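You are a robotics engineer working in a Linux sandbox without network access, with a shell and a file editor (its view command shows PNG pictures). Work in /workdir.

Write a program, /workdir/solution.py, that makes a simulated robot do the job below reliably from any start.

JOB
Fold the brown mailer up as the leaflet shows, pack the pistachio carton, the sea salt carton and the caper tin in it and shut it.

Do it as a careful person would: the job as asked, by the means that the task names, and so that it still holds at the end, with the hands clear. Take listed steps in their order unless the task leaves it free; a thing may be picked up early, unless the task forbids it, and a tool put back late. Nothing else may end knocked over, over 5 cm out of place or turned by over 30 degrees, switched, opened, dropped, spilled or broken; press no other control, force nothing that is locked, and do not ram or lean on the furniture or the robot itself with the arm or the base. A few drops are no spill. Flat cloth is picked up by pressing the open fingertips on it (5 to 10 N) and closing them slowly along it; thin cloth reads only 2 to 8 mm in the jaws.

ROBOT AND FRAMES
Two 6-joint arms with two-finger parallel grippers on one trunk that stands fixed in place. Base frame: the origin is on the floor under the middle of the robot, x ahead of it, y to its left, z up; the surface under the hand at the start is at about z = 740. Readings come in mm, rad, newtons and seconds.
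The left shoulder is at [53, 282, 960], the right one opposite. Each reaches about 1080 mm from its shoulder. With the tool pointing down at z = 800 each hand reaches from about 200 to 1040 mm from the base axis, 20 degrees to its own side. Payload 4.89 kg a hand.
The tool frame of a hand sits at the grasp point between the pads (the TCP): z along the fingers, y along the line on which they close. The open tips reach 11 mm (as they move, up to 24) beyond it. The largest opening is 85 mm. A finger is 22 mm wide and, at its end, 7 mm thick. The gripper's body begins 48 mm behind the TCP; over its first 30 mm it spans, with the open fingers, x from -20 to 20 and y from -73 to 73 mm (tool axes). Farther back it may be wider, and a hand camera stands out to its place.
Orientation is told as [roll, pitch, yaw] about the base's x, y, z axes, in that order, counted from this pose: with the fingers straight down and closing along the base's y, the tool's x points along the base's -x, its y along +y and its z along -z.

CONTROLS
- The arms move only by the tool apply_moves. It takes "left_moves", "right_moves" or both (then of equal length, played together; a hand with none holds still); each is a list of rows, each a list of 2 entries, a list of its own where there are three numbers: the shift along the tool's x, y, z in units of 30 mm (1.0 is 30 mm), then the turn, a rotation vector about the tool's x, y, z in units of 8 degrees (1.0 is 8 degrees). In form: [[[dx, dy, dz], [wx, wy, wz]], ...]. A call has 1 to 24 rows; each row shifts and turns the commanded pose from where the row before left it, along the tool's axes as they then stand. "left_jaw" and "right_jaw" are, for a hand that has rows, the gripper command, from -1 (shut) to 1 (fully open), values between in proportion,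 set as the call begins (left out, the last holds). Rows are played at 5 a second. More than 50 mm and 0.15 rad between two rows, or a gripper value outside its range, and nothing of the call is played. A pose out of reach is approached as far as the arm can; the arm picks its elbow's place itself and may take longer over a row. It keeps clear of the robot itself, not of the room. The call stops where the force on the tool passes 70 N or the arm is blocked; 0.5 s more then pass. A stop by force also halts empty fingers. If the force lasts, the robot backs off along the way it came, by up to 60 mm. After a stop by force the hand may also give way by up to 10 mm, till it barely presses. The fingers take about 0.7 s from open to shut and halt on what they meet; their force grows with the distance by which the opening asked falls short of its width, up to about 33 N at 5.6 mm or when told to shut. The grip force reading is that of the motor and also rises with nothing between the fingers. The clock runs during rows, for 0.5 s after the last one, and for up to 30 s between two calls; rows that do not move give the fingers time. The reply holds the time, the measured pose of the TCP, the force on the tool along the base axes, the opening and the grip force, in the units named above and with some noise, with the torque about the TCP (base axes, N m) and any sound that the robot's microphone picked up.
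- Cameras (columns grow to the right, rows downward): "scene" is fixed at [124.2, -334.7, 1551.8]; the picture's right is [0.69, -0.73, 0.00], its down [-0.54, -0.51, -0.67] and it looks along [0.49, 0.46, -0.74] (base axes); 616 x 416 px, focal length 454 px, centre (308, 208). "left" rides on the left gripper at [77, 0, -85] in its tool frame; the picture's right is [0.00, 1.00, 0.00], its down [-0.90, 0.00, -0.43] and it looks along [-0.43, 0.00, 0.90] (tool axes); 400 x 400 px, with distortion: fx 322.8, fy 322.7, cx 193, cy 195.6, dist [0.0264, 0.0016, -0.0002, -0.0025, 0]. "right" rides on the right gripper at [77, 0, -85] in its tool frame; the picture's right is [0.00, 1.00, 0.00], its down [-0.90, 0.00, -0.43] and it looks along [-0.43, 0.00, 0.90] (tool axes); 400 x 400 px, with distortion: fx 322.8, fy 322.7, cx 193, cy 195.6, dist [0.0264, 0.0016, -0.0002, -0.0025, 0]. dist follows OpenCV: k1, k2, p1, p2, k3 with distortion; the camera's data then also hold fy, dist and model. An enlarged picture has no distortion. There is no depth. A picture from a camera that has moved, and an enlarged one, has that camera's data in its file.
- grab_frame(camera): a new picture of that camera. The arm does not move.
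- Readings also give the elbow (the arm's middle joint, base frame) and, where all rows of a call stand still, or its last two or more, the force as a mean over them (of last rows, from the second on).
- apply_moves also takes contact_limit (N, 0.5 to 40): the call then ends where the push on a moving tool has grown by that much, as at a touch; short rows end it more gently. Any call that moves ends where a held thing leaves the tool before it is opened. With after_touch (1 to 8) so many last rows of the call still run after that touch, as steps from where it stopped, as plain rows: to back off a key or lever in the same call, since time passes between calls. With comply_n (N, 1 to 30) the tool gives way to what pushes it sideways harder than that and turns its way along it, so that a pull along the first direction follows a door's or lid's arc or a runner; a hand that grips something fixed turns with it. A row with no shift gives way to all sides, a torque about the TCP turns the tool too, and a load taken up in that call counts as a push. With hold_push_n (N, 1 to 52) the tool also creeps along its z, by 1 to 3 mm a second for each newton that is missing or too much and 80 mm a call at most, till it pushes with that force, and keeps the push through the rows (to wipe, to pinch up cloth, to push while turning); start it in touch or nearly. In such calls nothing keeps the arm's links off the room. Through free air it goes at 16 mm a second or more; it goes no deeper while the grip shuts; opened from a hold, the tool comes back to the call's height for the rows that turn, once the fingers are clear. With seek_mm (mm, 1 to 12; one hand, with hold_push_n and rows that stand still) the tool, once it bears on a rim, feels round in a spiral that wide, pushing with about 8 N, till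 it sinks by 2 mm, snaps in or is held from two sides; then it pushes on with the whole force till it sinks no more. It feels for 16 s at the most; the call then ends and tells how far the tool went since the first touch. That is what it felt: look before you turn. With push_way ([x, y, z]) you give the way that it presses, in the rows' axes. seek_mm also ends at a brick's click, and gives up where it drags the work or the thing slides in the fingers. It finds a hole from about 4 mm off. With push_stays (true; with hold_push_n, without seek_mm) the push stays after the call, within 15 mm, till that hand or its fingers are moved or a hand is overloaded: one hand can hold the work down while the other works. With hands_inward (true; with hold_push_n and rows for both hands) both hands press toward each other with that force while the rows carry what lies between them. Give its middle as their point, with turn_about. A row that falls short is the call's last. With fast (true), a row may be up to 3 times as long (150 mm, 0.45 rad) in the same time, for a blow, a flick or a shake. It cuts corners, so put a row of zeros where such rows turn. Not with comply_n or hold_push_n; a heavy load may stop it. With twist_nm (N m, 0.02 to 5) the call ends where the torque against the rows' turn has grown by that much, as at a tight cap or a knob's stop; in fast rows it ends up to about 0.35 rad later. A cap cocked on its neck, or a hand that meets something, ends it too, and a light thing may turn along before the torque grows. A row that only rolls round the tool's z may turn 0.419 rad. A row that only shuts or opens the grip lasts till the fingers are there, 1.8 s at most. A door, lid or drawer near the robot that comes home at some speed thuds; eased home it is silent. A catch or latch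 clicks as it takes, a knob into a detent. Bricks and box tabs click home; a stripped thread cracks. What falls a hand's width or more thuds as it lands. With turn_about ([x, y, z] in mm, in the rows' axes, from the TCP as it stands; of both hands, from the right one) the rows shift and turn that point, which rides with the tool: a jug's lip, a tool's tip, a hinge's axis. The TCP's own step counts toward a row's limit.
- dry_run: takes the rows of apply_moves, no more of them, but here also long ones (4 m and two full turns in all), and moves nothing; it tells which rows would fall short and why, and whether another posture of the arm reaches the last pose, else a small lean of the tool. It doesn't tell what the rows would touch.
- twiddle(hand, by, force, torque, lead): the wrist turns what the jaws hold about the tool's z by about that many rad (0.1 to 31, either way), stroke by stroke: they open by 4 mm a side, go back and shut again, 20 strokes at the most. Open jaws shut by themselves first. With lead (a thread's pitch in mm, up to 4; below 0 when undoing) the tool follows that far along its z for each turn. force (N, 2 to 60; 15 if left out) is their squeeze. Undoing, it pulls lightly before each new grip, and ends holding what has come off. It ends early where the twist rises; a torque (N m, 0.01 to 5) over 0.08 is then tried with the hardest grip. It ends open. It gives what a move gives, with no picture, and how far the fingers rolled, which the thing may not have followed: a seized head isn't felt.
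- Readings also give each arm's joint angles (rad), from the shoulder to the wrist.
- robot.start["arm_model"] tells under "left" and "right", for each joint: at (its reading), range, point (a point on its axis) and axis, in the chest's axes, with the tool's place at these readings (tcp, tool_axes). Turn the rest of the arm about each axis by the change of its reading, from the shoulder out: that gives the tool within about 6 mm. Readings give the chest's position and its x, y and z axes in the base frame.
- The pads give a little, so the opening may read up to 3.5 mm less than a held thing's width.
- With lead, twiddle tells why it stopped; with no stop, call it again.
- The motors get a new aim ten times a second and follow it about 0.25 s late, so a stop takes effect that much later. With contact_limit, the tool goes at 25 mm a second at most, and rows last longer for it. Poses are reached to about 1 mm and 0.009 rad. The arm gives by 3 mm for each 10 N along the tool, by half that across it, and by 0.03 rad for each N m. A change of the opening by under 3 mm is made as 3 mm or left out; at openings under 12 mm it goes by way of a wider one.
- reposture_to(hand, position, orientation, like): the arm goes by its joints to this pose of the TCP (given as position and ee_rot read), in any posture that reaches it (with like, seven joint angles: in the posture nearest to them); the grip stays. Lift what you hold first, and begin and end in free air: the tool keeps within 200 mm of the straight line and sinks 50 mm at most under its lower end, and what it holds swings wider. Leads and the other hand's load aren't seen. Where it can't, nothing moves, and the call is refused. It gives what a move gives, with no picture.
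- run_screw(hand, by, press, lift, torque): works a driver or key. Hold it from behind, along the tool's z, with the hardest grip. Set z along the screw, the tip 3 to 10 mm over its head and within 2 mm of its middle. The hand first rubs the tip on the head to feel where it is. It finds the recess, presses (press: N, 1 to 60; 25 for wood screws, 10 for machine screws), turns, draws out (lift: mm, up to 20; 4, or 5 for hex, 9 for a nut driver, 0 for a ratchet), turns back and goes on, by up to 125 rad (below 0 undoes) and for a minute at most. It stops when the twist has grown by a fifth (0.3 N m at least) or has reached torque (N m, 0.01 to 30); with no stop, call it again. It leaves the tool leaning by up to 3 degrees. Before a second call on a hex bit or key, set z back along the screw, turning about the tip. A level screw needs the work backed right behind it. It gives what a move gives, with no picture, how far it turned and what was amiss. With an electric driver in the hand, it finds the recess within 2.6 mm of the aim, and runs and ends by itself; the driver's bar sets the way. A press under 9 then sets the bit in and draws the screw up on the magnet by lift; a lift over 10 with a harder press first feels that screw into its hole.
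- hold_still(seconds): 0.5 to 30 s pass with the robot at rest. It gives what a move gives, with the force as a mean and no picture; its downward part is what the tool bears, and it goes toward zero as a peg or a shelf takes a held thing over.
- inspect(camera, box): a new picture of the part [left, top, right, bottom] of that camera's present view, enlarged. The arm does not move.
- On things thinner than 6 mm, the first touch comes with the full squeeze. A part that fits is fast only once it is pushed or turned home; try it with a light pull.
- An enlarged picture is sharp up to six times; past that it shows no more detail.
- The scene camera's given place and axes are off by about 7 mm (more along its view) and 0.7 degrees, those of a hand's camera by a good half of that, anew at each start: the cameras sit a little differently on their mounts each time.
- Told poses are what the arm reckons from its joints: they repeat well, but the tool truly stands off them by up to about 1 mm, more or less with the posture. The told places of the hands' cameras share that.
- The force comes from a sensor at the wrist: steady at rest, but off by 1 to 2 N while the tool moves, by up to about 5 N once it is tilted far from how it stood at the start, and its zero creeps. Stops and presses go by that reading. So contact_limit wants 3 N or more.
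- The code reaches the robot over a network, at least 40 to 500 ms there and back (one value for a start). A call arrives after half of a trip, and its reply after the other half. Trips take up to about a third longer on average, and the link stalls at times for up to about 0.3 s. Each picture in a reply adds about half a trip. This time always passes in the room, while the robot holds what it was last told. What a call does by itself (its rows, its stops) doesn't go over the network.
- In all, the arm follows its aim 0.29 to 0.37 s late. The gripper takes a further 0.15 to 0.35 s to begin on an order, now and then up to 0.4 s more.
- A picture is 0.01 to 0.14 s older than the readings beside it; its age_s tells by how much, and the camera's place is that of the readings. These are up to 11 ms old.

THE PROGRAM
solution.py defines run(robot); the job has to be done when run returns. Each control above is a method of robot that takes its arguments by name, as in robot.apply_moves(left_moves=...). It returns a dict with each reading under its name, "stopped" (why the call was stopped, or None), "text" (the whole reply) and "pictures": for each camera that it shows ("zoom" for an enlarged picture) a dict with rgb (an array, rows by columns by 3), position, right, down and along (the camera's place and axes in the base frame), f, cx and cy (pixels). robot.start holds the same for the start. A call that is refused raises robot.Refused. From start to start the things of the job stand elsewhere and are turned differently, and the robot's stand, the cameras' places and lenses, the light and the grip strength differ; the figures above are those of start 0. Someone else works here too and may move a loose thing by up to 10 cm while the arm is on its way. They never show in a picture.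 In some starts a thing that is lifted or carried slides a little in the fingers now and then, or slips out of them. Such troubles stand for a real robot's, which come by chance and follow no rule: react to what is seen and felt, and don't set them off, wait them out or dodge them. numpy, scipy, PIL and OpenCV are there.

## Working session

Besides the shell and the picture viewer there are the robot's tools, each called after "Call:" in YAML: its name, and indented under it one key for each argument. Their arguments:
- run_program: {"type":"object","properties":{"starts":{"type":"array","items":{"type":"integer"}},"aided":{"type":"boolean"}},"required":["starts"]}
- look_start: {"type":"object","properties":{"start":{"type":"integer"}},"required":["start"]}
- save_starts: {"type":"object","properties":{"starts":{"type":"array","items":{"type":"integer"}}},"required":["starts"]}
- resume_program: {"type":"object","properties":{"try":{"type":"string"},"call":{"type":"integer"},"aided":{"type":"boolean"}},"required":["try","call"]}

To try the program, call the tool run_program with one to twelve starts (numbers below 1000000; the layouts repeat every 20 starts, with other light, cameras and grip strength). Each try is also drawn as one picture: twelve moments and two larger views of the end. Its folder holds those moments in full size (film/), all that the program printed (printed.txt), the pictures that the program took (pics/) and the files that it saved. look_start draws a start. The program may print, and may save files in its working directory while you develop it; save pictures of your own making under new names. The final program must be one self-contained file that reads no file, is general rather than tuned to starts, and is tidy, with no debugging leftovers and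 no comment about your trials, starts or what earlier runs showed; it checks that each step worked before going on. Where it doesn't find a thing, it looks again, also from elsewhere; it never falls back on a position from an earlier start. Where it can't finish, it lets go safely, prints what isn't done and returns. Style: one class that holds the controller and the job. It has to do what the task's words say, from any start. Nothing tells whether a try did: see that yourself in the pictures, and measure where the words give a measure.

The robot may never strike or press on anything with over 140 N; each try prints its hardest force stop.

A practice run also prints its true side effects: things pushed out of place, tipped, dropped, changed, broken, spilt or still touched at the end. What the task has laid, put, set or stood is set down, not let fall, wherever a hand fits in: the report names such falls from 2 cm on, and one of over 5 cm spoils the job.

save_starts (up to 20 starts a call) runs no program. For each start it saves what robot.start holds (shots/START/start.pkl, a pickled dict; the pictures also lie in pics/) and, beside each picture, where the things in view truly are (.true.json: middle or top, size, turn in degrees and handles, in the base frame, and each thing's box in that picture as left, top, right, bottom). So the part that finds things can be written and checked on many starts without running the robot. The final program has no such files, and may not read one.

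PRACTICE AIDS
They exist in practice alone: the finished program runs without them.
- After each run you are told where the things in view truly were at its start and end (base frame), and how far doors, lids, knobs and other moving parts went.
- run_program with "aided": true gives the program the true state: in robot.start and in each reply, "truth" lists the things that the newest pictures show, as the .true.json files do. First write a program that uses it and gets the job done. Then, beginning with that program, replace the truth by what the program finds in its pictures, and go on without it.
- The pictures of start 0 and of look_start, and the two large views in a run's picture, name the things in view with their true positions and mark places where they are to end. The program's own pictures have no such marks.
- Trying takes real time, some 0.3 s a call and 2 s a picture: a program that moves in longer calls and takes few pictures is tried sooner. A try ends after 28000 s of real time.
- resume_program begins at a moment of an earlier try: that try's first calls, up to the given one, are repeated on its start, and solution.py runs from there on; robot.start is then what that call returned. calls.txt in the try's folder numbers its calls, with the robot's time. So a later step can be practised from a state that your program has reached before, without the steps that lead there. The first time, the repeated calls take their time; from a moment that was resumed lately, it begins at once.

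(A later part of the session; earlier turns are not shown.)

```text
truly, parts that move: brown mailer left back ear turns from 90 (shut) to 0 (open) degrees: 0 at the start, -53.9 to 165.2 on the way, 89.6 at the end; brown mailer left outer wall turns from 90 (shut) to 0 (open) degrees: 0 at the start, 0 to 90.9 on the way, 89.6 at the end; brown mailer left wall top turns from 90 (shut) to 0 (open) degrees: 0 at the start, -0.5 to 99.6 on the way, 93.5 at the end; brown mailer left lid wing turns from 90 (shut) to 0 (open) degrees: 0 at the start, 0 to 166.6 on the way, 90.9 at the end; brown mailer left inner wall turns from 90 (shut) to 0 (open) degrees: 0 at the start, 0 to 104.2 on the way, 85.9 at the end; brown mailer back wall turns from 90 (shut) to 0 (open) degrees: -0 at the start, -0 to 154.6 on the way, 91.1 at the end; brown mailer lid turns from 90 (shut) to 0 (open) degrees: 0 at the start, -5 to 91 on the way, 91 at the end; brown mailer left front ear turns from 90 (shut) to 0 (open) degrees: -0 at the start, -55.6 to 162.8 on the way, 89.6 at the end
Broke off pack: the load slipped out of the fingers
The mailer is folded, packed and shut.

start 104: the program ran to its end; ended at 884 s after 435 calls; force stops 0; side effects: none; picture: runs/036_start104/film.png
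truly, at the start (base frame, mm): brown mailer middle [472.0, 173.0, 741.0], turned 128.0 degrees; pistachio carton middle [517.0, -266.0, 759.0], turned -48.0 degrees; brown mailer inside top [468.0, 170.0, 743.0], turned 128.0 degrees; sea salt carton middle [573.0, -208.0, 758.0], turned -44.0 degrees; caper tin middle [632.0, -148.0, 758.0], turned -44.0 degrees; red parts board middle [573.0, -208.0, 744.0], turned -44.0 degrees; brown mailer left lid wing middle [389.0, -40.0, 741.0], turned to 0.0 degrees (shut 90.0, open 0.0); brown mailer left back ear middle [474.0, 12.0, 741.0], turned to 0.0 degrees (shut 90.0, open 0.0); brown mailer left inner wall middle [601.0, 6.0, 741.0], turned to 0.0 degrees (shut 90.0, open 0.0); mailer leaflet middle [883.0, 284.0, 873.0], turned -95.0 degrees; brown mailer front wall middle [549.0, 233.0, 741.0], turned to 0.0 degrees (shut 90.0, open 0.0); brown mailer left wall top middle [579.0, 35.0, 741.0], turned to 0.0 degrees (shut 90.0, open 0.0); brown mailer right front ear middle [469.0, 334.0, 741.0], turned to -0.0 degrees (shut 90.0, open 0.0); brown mailer left outer wall middle [556.0, 64.0, 741.0], turned to 0.0 degrees (shut 90.0, open 0.0); brown mailer left front ear middle [627.0, 131.0, 741.0], turned to -0.0 degrees (shut 90.0, open 0.0); brown mailer right outer wall middle [387.0, 282.0, 741.0], turned to 0.0 degrees (shut 90.0, open 0.0)
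truly, at the end (base frame, mm): brown mailer right wall top middle [517.0, 102.0, 810.0], turned to 89.2 degrees (shut 90.0, open 0.0); brown mailer left wall top middle [521.0, 303.0, 809.0], turned to 90.5 degrees (shut 90.0, open 0.0); brown mailer right outer wall middle [517.0, 99.0, 776.0], turned to 89.6 degrees (shut 90.0, open 0.0); brown mailer left outer wall middle [521.0, 306.0, 776.0], turned to 89.6 degrees (shut 90.0, open 0.0); brown mailer left lid wing middle [521.0, 294.0, 782.0], turned to 91.0 degrees (shut 90.0, open 0.0); brown mailer right lid wing middle [518.0, 112.0, 782.0], turned to 93.6 degrees (shut 90.0, open 0.0); brown mailer right inner wall middle [517.0, 106.0, 776.0], turned to 90.2 degrees (shut 90.0, open 0.0); brown mailer left inner wall middle [521.0, 299.0, 776.0], turned to 88.9 degrees (shut 90.0, open 0.0); brown mailer lid middle [519.0, 202.0, 807.0], turned to 91.0 degrees (shut 90.0, open 0.0); red parts board middle [573.0, -208.0, 744.0], turned -44.0 degrees; brown mailer front wall middle [455.0, 204.0, 775.0], turned to 89.2 degrees (shut 90.0, open 0.0); brown mailer tuck flap middle [458.0, 204.0, 774.0], turned to 88.6 degrees (shut 90.0, open 0.0); brown mailer back wall middle [582.0, 201.0, 776.0], turned to 91.1 degrees (shut 90.0, open 0.0)
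truly, parts that move: brown mailer left lid wing turns from 90 (shut) to 0 (open) degrees: 0 at the start, 0 to 167.1 on the way, 91 at the end; brown mailer left back ear turns from 90 (shut) to 0 (open) degrees: 0 at the start, -50.9 to 164.3 on the way, 89.6 at the end; brown mailer left inner wall turns from 90 (shut) to 0 (open) degrees: 0 at the start, 0 to 111.6 on the way, 88.9 at the end; brown mailer front wall turns from 90 (shut) to 0 (open) degrees: 0 at the start, 0 to 154.6 on the way, 89.2 at the end; brown mailer left wall top turns from 90 (shut) to 0 (open) degrees: 0 at the start, -0.5 to 99.6 on the way, 90.5 at the end; brown mailer right front ear turns from 90 (shut) to 0 (open) degrees: -0 at the start, -57.4 to 165 on the way, 89.6 at the end; brown mailer left outer wall turns from 90 (shut) to 0 (open) degrees: 0 at the start, 0 to 90.7 on the way, 89.6 at the end; brown mailer left front ear turns from 90 (shut) to 0 (open) degrees: -0 at the start, -57.4 to 162.7 on the way, 89.6 at the end
The mailer is folded, packed and shut.

start 105: the program ran to its end; ended at 923 s after 411 calls; force stops 0; side effects: none; picture: runs/036_start105/film.png
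truly, at the start (base frame, mm): brown mailer middle [588.0, 268.0, 741.0], turned -84.0 degrees; pistachio carton middle [502.0, -208.0, 759.0], turned -54.0 degrees; brown mailer inside top [592.0, 268.0, 743.0], turned -84.0 degrees; sea salt carton middle [564.0, -157.0, 758.0], turned -51.0 degrees; caper tin middle [630.0, -103.0, 758.0], turned -51.0 degrees; red parts board middle [564.0, -157.0, 744.0], turned -51.0 degrees; brown mailer left outer wall middle [575.0, 405.0, 741.0], turned to 0.0 degrees (shut 90.0, open 0.0); brown mailer left back ear middle [672.0, 406.0, 741.0], turned to 0.0 degrees (shut 90.0, open 0.0); brown mailer left wall top middle [571.0, 442.0, 741.0], turned to 0.0 degrees (shut 90.0, open 0.0); brown mailer left inner wall middle [567.0, 478.0, 741.0], turned to 0.0 degrees (shut 90.0, open 0.0); brown mailer back wall middle [686.0, 278.0, 741.0], turned to -0.0 degrees (shut 90.0, open 0.0); brown mailer left front ear middle [479.0, 386.0, 741.0], turned to -0.0 degrees (shut 90.0, open 0.0); brown mailer left lid wing middle [771.0, 405.0, 741.0], turned to 0.0 degrees (shut 90.0, open 0.0); brown mailer front wall middle [491.0, 258.0, 741.0], turned to 0.0 degrees (shut 90.0, open 0.0); brown mailer lid middle [782.0, 288.0, 741.0], turned to 0.0 degrees (shut 90.0, open 0.0); vinegar cruet middle [675.0, -540.0, 785.0], turned 90.0 degrees
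truly, at the end (base frame, mm): brown mailer middle [518.0, 204.0, 741.0], turned -91.0 degrees; brown mailer right wall top middle [516.0, 104.0, 810.0], turned to 90.1 degrees (shut 90.0, open 0.0); brown mailer left wall top middle [520.0, 304.0, 810.0], turned to 89.5 degrees (shut 90.0, open 0.0); brown mailer right outer wall middle [516.0, 101.0, 776.0], turned to 89.6 degrees (shut 90.0, open 0.0); brown mailer left outer wall middle [520.0, 308.0, 776.0], turned to 89.6 degrees (shut 90.0, open 0.0); brown mailer right lid wing middle [516.0, 113.0, 782.0], turned to 92.2 degrees (shut 90.0, open 0.0); brown mailer left lid wing middle [520.0, 295.0, 782.0], turned to 92.3 degrees (shut 90.0, open 0.0); brown mailer right inner wall middle [516.0, 108.0, 776.0], turned to 89.3 degrees (shut 90.0, open 0.0); brown mailer left inner wall middle [520.0, 300.0, 776.0], turned to 89.9 degrees (shut 90.0, open 0.0); red parts board middle [564.0, -157.0, 744.0], turned -51.0 degrees; brown mailer lid middle [518.0, 204.0, 807.0], turned to 91.0 degrees (shut 90.0, open 0.0); brown mailer front wall middle [453.0, 205.0, 775.0], turned to 89.2 degrees (shut 90.0, open 0.0); brown mailer tuck flap middle [456.0, 205.0, 774.0], turned to 88.6 degrees (shut 90.0, open 0.0); brown mailer back wall middle [581.0, 203.0, 776.0], turned to 91.1 degrees (shut 90.0, open 0.0)
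truly, parts that move: brown mailer left outer wall turns from 90 (shut) to 0 (open) degrees: 0 at the start, 0 to 90.7 on the way, 89.6 at the end; brown mailer left back ear turns from 90 (shut) to 0 (open) degrees: 0 at the start, -52.9 to 163.3 on the way, 89.6 at the end; brown mailer left wall top turns from 90 (shut) to 0 (open) degrees: 0 at the start, -0.5 to 99.7 on the way, 89.5 at the end; brown mailer left inner wall turns from 90 (shut) to 0 (open) degrees: 0 at the start, 0 to 108.9 on the way, 89.9 at the end; brown mailer back wall turns from 90 (shut) to 0 (open) degrees: -0 at the start, -0 to 154.3 on the way, 91.1 at the end; brown mailer left front ear turns from 90 (shut) to 0 (open) degrees: -0 at the start, -58.1 to 164.1 on the way, 89.6 at the end; brown mailer left lid wing turns from 90 (shut) to 0 (open) degrees: 0 at the start, 0 to 167.2 on the way, 92.3 at the end; brown mailer front wall turns from 90 (shut) to 0 (open) degrees: 0 at the start, 0 to 154.8 on the way, 89.2 at the end
The mailer is folded, packed and shut.

start 106: the program ran to its end; ended at 827 s after 411 calls; force stops 0; side effects: none; picture: runs/036_start106/film.png
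truly, at the start (base frame, mm): brown mailer middle [514.0, 249.0, 741.0], turned -102.0 degrees; pistachio carton middle [566.0, -114.0, 759.0], turned -121.0 degrees; brown mailer inside top [518.0, 248.0, 743.0], turned -102.0 degrees; sea salt carton middle [637.0, -152.0, 758.0], turned -118.0 degrees; caper tin middle [712.0, -192.0, 758.0], turned -118.0 degrees; red parts board middle [637.0, -152.0, 744.0], turned -118.0 degrees; brown mailer left outer wall middle [542.0, 384.0, 741.0], turned to 0.0 degrees (shut 90.0, open 0.0); brown mailer left front ear middle [446.0, 395.0, 741.0], turned to -0.0 degrees (shut 90.0, open 0.0); brown mailer front wall middle [419.0, 269.0, 741.0], turned to 0.0 degrees (shut 90.0, open 0.0); brown mailer left wall top middle [550.0, 420.0, 741.0], turned to 0.0 degrees (shut 90.0, open 0.0); brown mailer left back ear middle [635.0, 355.0, 741.0], turned to 0.0 degrees (shut 90.0, open 0.0); brown mailer back wall middle [611.0, 229.0, 741.0], turned to -0.0 degrees (shut 90.0, open 0.0); brown mailer left inner wall middle [557.0, 456.0, 741.0], turned to 0.0 degrees (shut 90.0, open 0.0); brown mailer right outer wall middle [487.0, 114.0, 741.0], turned to 0.0 degrees (shut 90.0, open 0.0); brown mailer right front ear middle [394.0, 142.0, 741.0], turned to -0.0 degrees (shut 90.0, open 0.0); brown mailer left lid wing middle [729.0, 324.0, 741.0], turned to 0.0 degrees (shut 90.0, open 0.0)
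truly, at the end (base frame, mm): brown mailer middle [515.0, 202.0, 741.0], turned -89.0 degrees; brown mailer left wall top middle [512.0, 302.0, 809.0], turned to 90.4 degrees (shut 90.0, open 0.0); brown mailer right wall top middle [517.0, 102.0, 810.0], turned to 90.3 degrees (shut 90.0, open 0.0); brown mailer left outer wall middle [512.0, 305.0, 776.0], turned to 89.6 degrees (shut 90.0, open 0.0); brown mailer right outer wall middle [517.0, 98.0, 776.0], turned to 89.6 degrees (shut 90.0, open 0.0); brown mailer left lid wing middle [513.0, 291.0, 782.0], turned to 95.8 degrees (shut 90.0, open 0.0); brown mailer right lid wing middle [517.0, 113.0, 782.0], turned to 97.5 degrees (shut 90.0, open 0.0); brown mailer left inner wall middle [512.0, 298.0, 776.0], turned to 88.9 degrees (shut 90.0, open 0.0); brown mailer right inner wall middle [517.0, 106.0, 776.0], turned to 89.1 degrees (shut 90.0, open 0.0); brown mailer lid middle [515.0, 202.0, 807.0], turned to 91.0 degrees (shut 90.0, open 0.0); red parts board middle [637.0, -152.0, 744.0], turned -118.0 degrees; brown mailer front wall middle [450.0, 200.0, 775.0], turned to 89.2 degrees (shut 90.0, open 0.0); brown mailer tuck flap middle [453.0, 200.0, 774.0], turned to 88.6 degrees (shut 90.0, open 0.0); brown mailer back wall middle [578.0, 204.0, 776.0], turned to 91.1 degrees (shut 90.0, open 0.0)
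truly, parts that move: brown mailer left outer wall turns from 90 (shut) to 0 (open) degrees: 0 at the start, 0 to 90.6 on the way, 89.6 at the end; brown mailer left front ear turns from 90 (shut) to 0 (open) degrees: -0 at the start, -58.4 to 165.3 on the way, 89.6 at the end; brown mailer front wall turns from 90 (shut) to 0 (open) degrees: 0 at the start, 0 to 154.9 on the way, 89.2 at the end; brown mailer left wall top turns from 90 (shut) to 0 (open) degrees: 0 at the start, -0.5 to 99.5 on the way, 90.4 at the end; brown mailer left back ear turns from 90 (shut) to 0 (open) degrees: 0 at the start, -53.6 to 163.2 on the way, 89.6 at the end; brown mailer back wall turns from 90 (shut) to 0 (open) degrees: -0 at the start, -0 to 154.5 on the way, 91.1 at the end; brown mailer left inner wall turns from 90 (shut) to 0 (open) degrees: 0 at the start, 0 to 109.2 on the way, 88.9 at the end; brown mailer right outer wall turns from 90 (shut) to 0 (open) degrees: 0 at the start, 0 to 90.5 on the way, 89.6 at the end
The mailer is folded, packed and shut.

start 109: the program ran to its end; ended at 832 s after 399 calls; force stops 0; side effects: none; picture: runs/036_start109/film.png
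truly, at the start (base frame, mm): brown mailer middle [502.0, 193.0, 741.0], turned -28.0 degrees; pistachio carton middle [541.0, -163.0, 759.0], turned -68.0 degrees; brown mailer inside top [504.0, 197.0, 743.0], turned -28.0 degrees; sea salt carton middle [614.0, -129.0, 758.0], turned -65.0 degrees; caper tin middle [690.0, -92.0, 758.0], turned -65.0 degrees; brown mailer back wall middle [548.0, 280.0, 741.0], turned to -0.0 degrees (shut 90.0, open 0.0); brown mailer lid middle [593.0, 365.0, 741.0], turned to 0.0 degrees (shut 90.0, open 0.0); brown mailer right back ear middle [661.0, 218.0, 741.0], turned to 0.0 degrees (shut 90.0, open 0.0); brown mailer right lid wing middle [697.0, 311.0, 741.0], turned to 0.0 degrees (shut 90.0, open 0.0); brown mailer left back ear middle [433.0, 339.0, 741.0], turned to 0.0 degrees (shut 90.0, open 0.0); brown mailer left lid wing middle [489.0, 421.0, 741.0], turned to 0.0 degrees (shut 90.0, open 0.0); brown mailer tuck flap middle [636.0, 447.0, 741.0], turned to -0.0 degrees (shut 90.0, open 0.0); brown mailer right outer wall middle [624.0, 129.0, 741.0], turned to 0.0 degrees (shut 90.0, open 0.0); red parts board middle [614.0, -129.0, 744.0], turned -65.0 degrees; brown mailer left outer wall middle [380.0, 257.0, 741.0], turned to 0.0 degrees (shut 90.0, open 0.0); brown mailer right wall top middle [657.0, 111.0, 741.0], turned to 0.0 degrees (shut 90.0, open 0.0)
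truly, at the end (base frame, mm): brown mailer middle [518.0, 204.0, 741.0], turned -89.0 degrees; brown mailer right wall top middle [520.0, 103.0, 809.0], turned to 91.9 degrees (shut 90.0, open 0.0); brown mailer left wall top middle [516.0, 304.0, 810.0], turned to 88.9 degrees (shut 90.0, open 0.0); brown mailer right outer wall middle [520.0, 100.0, 776.0], turned to 89.6 degrees (shut 90.0, open 0.0); brown mailer right lid wing middle [520.0, 112.0, 782.0], turned to 91.6 degrees (shut 90.0, open 0.0); brown mailer left outer wall middle [516.0, 307.0, 776.0], turned to 89.6 degrees (shut 90.0, open 0.0); brown mailer left lid wing middle [517.0, 294.0, 782.0], turned to 94.0 degrees (shut 90.0, open 0.0); brown mailer right inner wall middle [520.0, 107.0, 776.0], turned to 87.5 degrees (shut 90.0, open 0.0); brown mailer left inner wall middle [516.0, 300.0, 776.0], turned to 90.5 degrees (shut 90.0, open 0.0); red parts board middle [614.0, -129.0, 744.0], turned -65.0 degrees; brown mailer lid middle [518.0, 204.0, 807.0], turned to 91.0 degrees (shut 90.0, open 0.0); brown mailer front wall middle [453.0, 202.0, 775.0], turned to 89.2 degrees (shut 90.0, open 0.0); brown mailer tuck flap middle [456.0, 202.0, 774.0], turned to 88.6 degrees (shut 90.0, open 0.0); brown mailer back wall middle [581.0, 205.0, 776.0], turned to 91.1 degrees (shut 90.0, open 0.0)
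truly, parts that move: brown mailer back wall turns from 90 (shut) to 0 (open) degrees: -0 at the start, -0 to 154.2 on the way, 91.1 at the end; brown mailer lid turns from 90 (shut) to 0 (open) degrees: 0 at the start, -4.7 to 91 on the way, 91 at the end; brown mailer right back ear turns from 90 (shut) to 0 (open) degrees: 0 at the start, -52.6 to 162.3 on the way, 89.6 at the end; brown mailer right lid wing turns from 90 (shut) to 0 (open) degrees: 0 at the start, 0 to 167.1 on the way, 91.6 at the end; brown mailer left back ear turns from 90 (shut) to 0 (open) degrees: 0 at the start, -52.6 to 164.6 on the way, 89.6 at the end; brown mailer left lid wing turns from 90 (shut) to 0 (open) degrees: 0 at the start, 0 to 170.9 on the way, 94 at the end; brown mailer tuck flap turns from 90 (shut) to 0 (open) degrees: -0 at the start, -0 to 107.5 on the way, 88.6 at the end; brown mailer right outer wall turns from 90 (shut) to 0 (open) degrees: 0 at the start, 0 to 90.6 on the way, 89.6 at the end
The mailer is folded, packed and shut.

start 113: the program ran to its end; ended at 834 s after 408 calls; force stops 0; side effects: none; picture: runs/036_start113/film.png
truly, at the start (base frame, mm): brown mailer middle [434.0, 198.0, 741.0], turned 24.0 degrees; pistachio carton middle [452.0, -61.0, 759.0], turned -120.0 degrees; brown mailer inside top [432.0, 202.0, 743.0], turned 24.0 degrees; sea salt carton middle [524.0, -97.0, 758.0], turned -117.0 degrees; caper tin middle [600.0, -135.0, 758.0], turned -117.0 degrees; brown mailer right inner wall middle [626.0, 286.0, 741.0], turned to 0.0 degrees (shut 90.0, open 0.0); brown mailer right wall top middle [593.0, 271.0, 741.0], turned to 0.0 degrees (shut 90.0, open 0.0); brown mailer right back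 ear middle [511.0, 340.0, 741.0], turned to 0.0 degrees (shut 90.0, open 0.0); brown mailer right outer wall middle [559.0, 255.0, 741.0], turned to 0.0 degrees (shut 90.0, open 0.0); brown mailer right lid wing middle [460.0, 425.0, 741.0], turned to 0.0 degrees (shut 90.0, open 0.0); red parts board middle [524.0, -97.0, 744.0], turned -117.0 degrees; brown mailer right front ear middle [591.0, 164.0, 741.0], turned to -0.0 degrees (shut 90.0, open 0.0); brown mailer back wall middle [393.0, 288.0, 741.0], turned to -0.0 degrees (shut 90.0, open 0.0); brown mailer lid middle [353.0, 375.0, 741.0], turned to 0.0 degrees (shut 90.0, open 0.0); brown mailer front wall middle [474.0, 109.0, 741.0], turned to 0.0 degrees (shut 90.0, open 0.0); mailer leaflet middle [904.0, 130.0, 873.0], turned -102.0 degrees
truly, at the end (base frame, mm): brown mailer middle [512.0, 203.0, 741.0], turned -88.0 degrees; brown mailer left wall top middle [508.0, 303.0, 809.0], turned to 93.2 degrees (shut 90.0, open 0.0); brown mailer right wall top middle [516.0, 103.0, 810.0], turned to 87.9 degrees (shut 90.0, open 0.0); brown mailer left outer wall middle [508.0, 307.0, 776.0], turned to 89.6 degrees (shut 90.0, open 0.0); brown mailer right outer wall middle [516.0, 100.0, 776.0], turned to 89.6 degrees (shut 90.0, open 0.0); brown mailer left lid wing middle [509.0, 294.0, 782.0], turned to 91.8 degrees (shut 90.0, open 0.0); brown mailer right lid wing middle [516.0, 112.0, 782.0], turned to 91.6 degrees (shut 90.0, open 0.0); red parts board middle [524.0, -97.0, 744.0], turned -117.0 degrees; brown mailer right inner wall middle [516.0, 107.0, 776.0], turned to 91.5 degrees (shut 90.0, open 0.0); brown mailer left inner wall middle [508.0, 299.0, 776.0], turned to 86.1 degrees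 (shut 90.0, open 0.0); brown mailer lid middle [512.0, 203.0, 807.0], turned to 91.0 degrees (shut 90.0, open 0.0); brown mailer front wall middle [447.0, 201.0, 775.0], turned to 89.2 degrees (shut 90.0, open 0.0); brown mailer tuck flap middle [450.0, 201.0, 774.0], turned to 88.6 degrees (shut 90.0, open 0.0); brown mailer back wall middle [575.0, 206.0, 776.0], turned to 91.1 degrees (shut 90.0, open 0.0)
truly, parts that move: brown mailer right inner wall turns from 90 (shut) to 0 (open) degrees: 0 at the start, 0 to 113.3 on the way, 91.5 at the end; brown mailer right wall top turns from 90 (shut) to 0 (open) degrees: 0 at the start, -0.5 to 92.8 on the way, 87.9 at the end; brown mailer right back ear turns from 90 (shut) to 0 (open) degrees: 0 at the start, -54.5 to 161.5 on the way, 89.6 at the end; brown mailer right outer wall turns from 90 (shut) to 0 (open) degrees: 0 at the start, 0 to 90.5 on the way, 89.6 at the end; brown mailer right lid wing turns from 90 (shut) to 0 (open) degrees: 0 at the start, 0 to 166.9 on the way, 91.6 at the end; brown mailer right front ear turns from 90 (shut) to 0 (open) degrees: -0 at the start, -56.7 to 165.3 on the way, 89.6 at the end; brown mailer back wall turns from 90 (shut) to 0 (open) degrees: -0 at the start, -0 to 154.7 on the way, 91.1 at the end; brown mailer lid turns from 90 (shut) to 0 (open) degrees: 0 at the start, -5.2 to 91 on the way, 91 at the end
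The mailer is folded, packed and shut.

start 114: the program ran to its end; ended at 799 s after 398 calls; force stops 0; side effects: none; picture: runs/036_start114/film.png
truly, at the start (base frame, mm): brown mailer middle [494.0, 209.0, 741.0], turned -27.0 degrees; pistachio carton middle [555.0, -258.0, 759.0], turned 36.0 degrees; brown mailer inside top [496.0, 213.0, 743.0], turned -27.0 degrees; sea salt carton middle [504.0, -196.0, 758.0], turned 39.0 degrees; caper tin middle [451.0, -130.0, 758.0], turned 39.0 degrees; brown mailer right back ear middle [652.0, 238.0, 741.0], turned to 0.0 degrees (shut 90.0, open 0.0); brown mailer back wall middle [538.0, 297.0, 741.0], turned to -0.0 degrees (shut 90.0, open 0.0); brown mailer right lid wing middle [687.0, 331.0, 741.0], turned to 0.0 degrees (shut 90.0, open 0.0); brown mailer lid middle [581.0, 383.0, 741.0], turned to 0.0 degrees (shut 90.0, open 0.0); brown mailer right outer wall middle [617.0, 147.0, 741.0], turned to 0.0 degrees (shut 90.0, open 0.0); brown mailer right wall top middle [650.0, 130.0, 741.0], turned to 0.0 degrees (shut 90.0, open 0.0); brown mailer right inner wall middle [683.0, 114.0, 741.0], turned to 0.0 degrees (shut 90.0, open 0.0); red parts board middle [504.0, -196.0, 744.0], turned 39.0 degrees; brown mailer tuck flap middle [623.0, 466.0, 741.0], turned to -0.0 degrees (shut 90.0, open 0.0); brown mailer left back ear middle [422.0, 353.0, 741.0], turned to 0.0 degrees (shut 90.0, open 0.0); brown mailer left lid wing middle [477.0, 436.0, 741.0], turned to 0.0 degrees (shut 90.0, open 0.0)
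truly, at the end (base frame, mm): brown mailer middle [512.0, 203.0, 741.0], turned -90.0 degrees; brown mailer left wall top middle [513.0, 304.0, 810.0], turned to 87.5 degrees (shut 90.0, open 0.0); brown mailer right wall top middle [512.0, 103.0, 809.0], turned to 90.4 degrees (shut 90.0, open 0.0); brown mailer left outer wall middle [513.0, 307.0, 776.0], turned to 89.6 degrees (shut 90.0, open 0.0); brown mailer right outer wall middle [512.0, 100.0, 776.0], turned to 89.6 degrees (shut 90.0, open 0.0); brown mailer left lid wing middle [513.0, 295.0, 782.0], turned to 91.3 degrees (shut 90.0, open 0.0); brown mailer right lid wing middle [512.0, 113.0, 782.0], turned to 93.4 degrees (shut 90.0, open 0.0); brown mailer left inner wall middle [512.0, 300.0, 776.0], turned to 91.9 degrees (shut 90.0, open 0.0); brown mailer right inner wall middle [512.0, 107.0, 776.0], turned to 89.0 degrees (shut 90.0, open 0.0); red parts board middle [504.0, -196.0, 744.0], turned 39.0 degrees; brown mailer lid middle [512.0, 203.0, 807.0], turned to 91.0 degrees (shut 90.0, open 0.0); brown mailer front wall middle [448.0, 204.0, 775.0], turned to 89.2 degrees (shut 90.0, open 0.0); brown mailer tuck flap middle [451.0, 204.0, 774.0], turned to 88.6 degrees (shut 90.0, open 0.0); brown mailer back wall middle [575.0, 203.0, 776.0], turned to 91.1 degrees (shut 90.0, open 0.0)
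truly, parts that move: brown mailer right back ear turns from 90 (shut) to 0 (open) degrees: 0 at the start, -39.2 to 161.6 on the way, 89.6 at the end; brown mailer back wall turns from 90 (shut) to 0 (open) degrees: -0 at the start, -0 to 150.5 on the way, 91.1 at the end; brown mailer right lid wing turns from 90 (shut) to 0 (open) degrees: 0 at the start, 0 to 170.7 on the way, 93.4 at the end; brown mailer lid turns from 90 (shut) to 0 (open) degrees: 0 at the start, -2.6 to 91 on the way, 91 at the end; brown mailer right outer wall turns from 90 (shut) to 0 (open) degrees: 0 at the start, 0 to 91.2 on the way, 89.6 at the end; brown mailer right wall top turns from 90 (shut) to 0 (open) degrees: 0 at the start, -0.5 to 91.3 on the way, 90.4 at the end; brown mailer right inner wall turns from 90 (shut) to 0 (open) degrees: 0 at the start, 0 to 111.3 on the way, 89 at the end; brown mailer tuck flap turns from 90 (shut) to 0 (open) degrees: -0 at the start, -0 to 106.2 on the way, 88.6 at the end
The mailer is folded, packed and shut.

start 115: the program ran to its end; ended at 874 s after 438 calls; force stops 0; side effects: none; picture: runs/036_start115/film.png
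truly, at the start (base frame, mm): brown mailer middle [557.0, 102.0, 741.0], turned -73.0 degrees; pistachio carton middle [750.0, -250.0, 759.0], turned 122.0 degrees; brown mailer inside top [561.0, 104.0, 743.0], turned -73.0 degrees; sea salt carton middle [685.0, -296.0, 758.0], turned 125.0 degrees; caper tin middle [615.0, -345.0, 758.0], turned 125.0 degrees; red parts board middle [685.0, -296.0, 744.0], turned 125.0 degrees; vinegar cruet middle [675.0, -640.0, 785.0], turned 90.0 degrees; salt shaker middle [595.0, -640.0, 771.0], turned 90.0 degrees; oil cruet middle [515.0, -640.0, 785.0], turned 90.0 degrees; brown mailer left outer wall middle [517.0, 234.0, 741.0], turned to 0.0 degrees (shut 90.0, open 0.0); brown mailer front wall middle [464.0, 74.0, 741.0], turned to 0.0 degrees (shut 90.0, open 0.0); brown mailer back wall middle [651.0, 131.0, 741.0], turned to -0.0 degrees (shut 90.0, open 0.0); brown mailer left front ear middle [427.0, 197.0, 741.0], turned to -0.0 degrees (shut 90.0, open 0.0); brown mailer left back ear middle [612.0, 254.0, 741.0], turned to 0.0 degrees (shut 90.0, open 0.0); brown mailer left wall top middle [506.0, 270.0, 741.0], turned to 0.0 degrees (shut 90.0, open 0.0); brown mailer left inner wall middle [495.0, 305.0, 741.0], turned to 0.0 degrees (shut 90.0, open 0.0)
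truly, at the end (base frame, mm): brown mailer middle [512.0, 203.0, 741.0], turned -89.0 degrees; brown mailer left wall top middle [511.0, 304.0, 809.0], turned to 93.7 degrees (shut 90.0, open 0.0); brown mailer right wall top middle [513.0, 103.0, 809.0], turned to 92.6 degrees (shut 90.0, open 0.0); brown mailer left outer wall middle [511.0, 307.0, 776.0], turned to 89.6 degrees (shut 90.0, open 0.0); brown mailer right outer wall middle [513.0, 100.0, 776.0], turned to 89.6 degrees (shut 90.0, open 0.0); brown mailer left lid wing middle [511.0, 295.0, 782.0], turned to 91.3 degrees (shut 90.0, open 0.0); brown mailer right lid wing middle [513.0, 112.0, 782.0], turned to 92.2 degrees (shut 90.0, open 0.0); brown mailer left inner wall middle [511.0, 300.0, 776.0], turned to 85.7 degrees (shut 90.0, open 0.0); brown mailer right inner wall middle [513.0, 107.0, 776.0], turned to 86.8 degrees (shut 90.0, open 0.0); brown mailer lid middle [512.0, 203.0, 807.0], turned to 91.0 degrees (shut 90.0, open 0.0); brown mailer front wall middle [448.0, 203.0, 775.0], turned to 89.2 degrees (shut 90.0, open 0.0); brown mailer tuck flap middle [451.0, 203.0, 774.0], turned to 88.6 degrees (shut 90.0, open 0.0); brown mailer back wall middle [575.0, 204.0, 776.0], turned to 91.1 degrees (shut 90.0, open 0.0); red parts board middle [685.0, -296.0, 744.0], turned 125.0 degrees
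truly, parts that move: brown mailer left outer wall turns from 90 (shut) to 0 (open) degrees: 0 at the start, 0 to 90.5 on the way, 89.6 at the end; brown mailer front wall turns from 90 (shut) to 0 (open) degrees: 0 at the start, 0 to 154.6 on the way, 89.2 at the end; brown mailer back wall turns from 90 (shut) to 0 (open) degrees: -0 at the start, -0 to 153.9 on the way, 91.1 at the end; brown mailer left front ear turns from 90 (shut) to 0 (open) degrees: -0 at the start, -57.5 to 163.5 on the way, 89.6 at the end; brown mailer left back ear turns from 90 (shut) to 0 (open) degrees: 0 at the start, -51.8 to 163.3 on the way, 89.6 at the end; brown mailer left wall top turns from 90 (shut) to 0 (open) degrees: 0 at the start, -0.5 to 99.7 on the way, 93.7 at the end; brown mailer left inner wall turns from 90 (shut) to 0 (open) degrees: 0 at the start, 0 to 108.6 on the way, 85.7 at the end; brown mailer right outer wall turns from 90 (shut) to 0 (open) degrees: 0 at the start, 0 to 90.5 on the way, 89.6 at the end
Broke off pack: the load slipped out of the fingers
The mailer is folded, packed and shut.
```

```bash
cd /workdir && ls runs | tail -15 && ls runs/036_start102 && ls runs/036_start102/pics | wc -l && cat runs/036_start102/printed.txt && cat runs/036_start115/printed.txt && cmp solution.py dev/main.py && wc -l solution.py
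```

```text
035_start31
035_start36
035_start37
035_start38
035_start39
036_start100
036_start101
036_start102
036_start104
036_start105
036_start106
036_start109
036_start113
036_start114
036_start115
calls.txt
film
film.png
pics
printed.txt
solution.py
224
Broke off pack: the load slipped out of the fingers
The mailer is folded, packed and shut.
Broke off pack: the load slipped out of the fingers
The mailer is folded, packed and shut.
1173 solution.py
```

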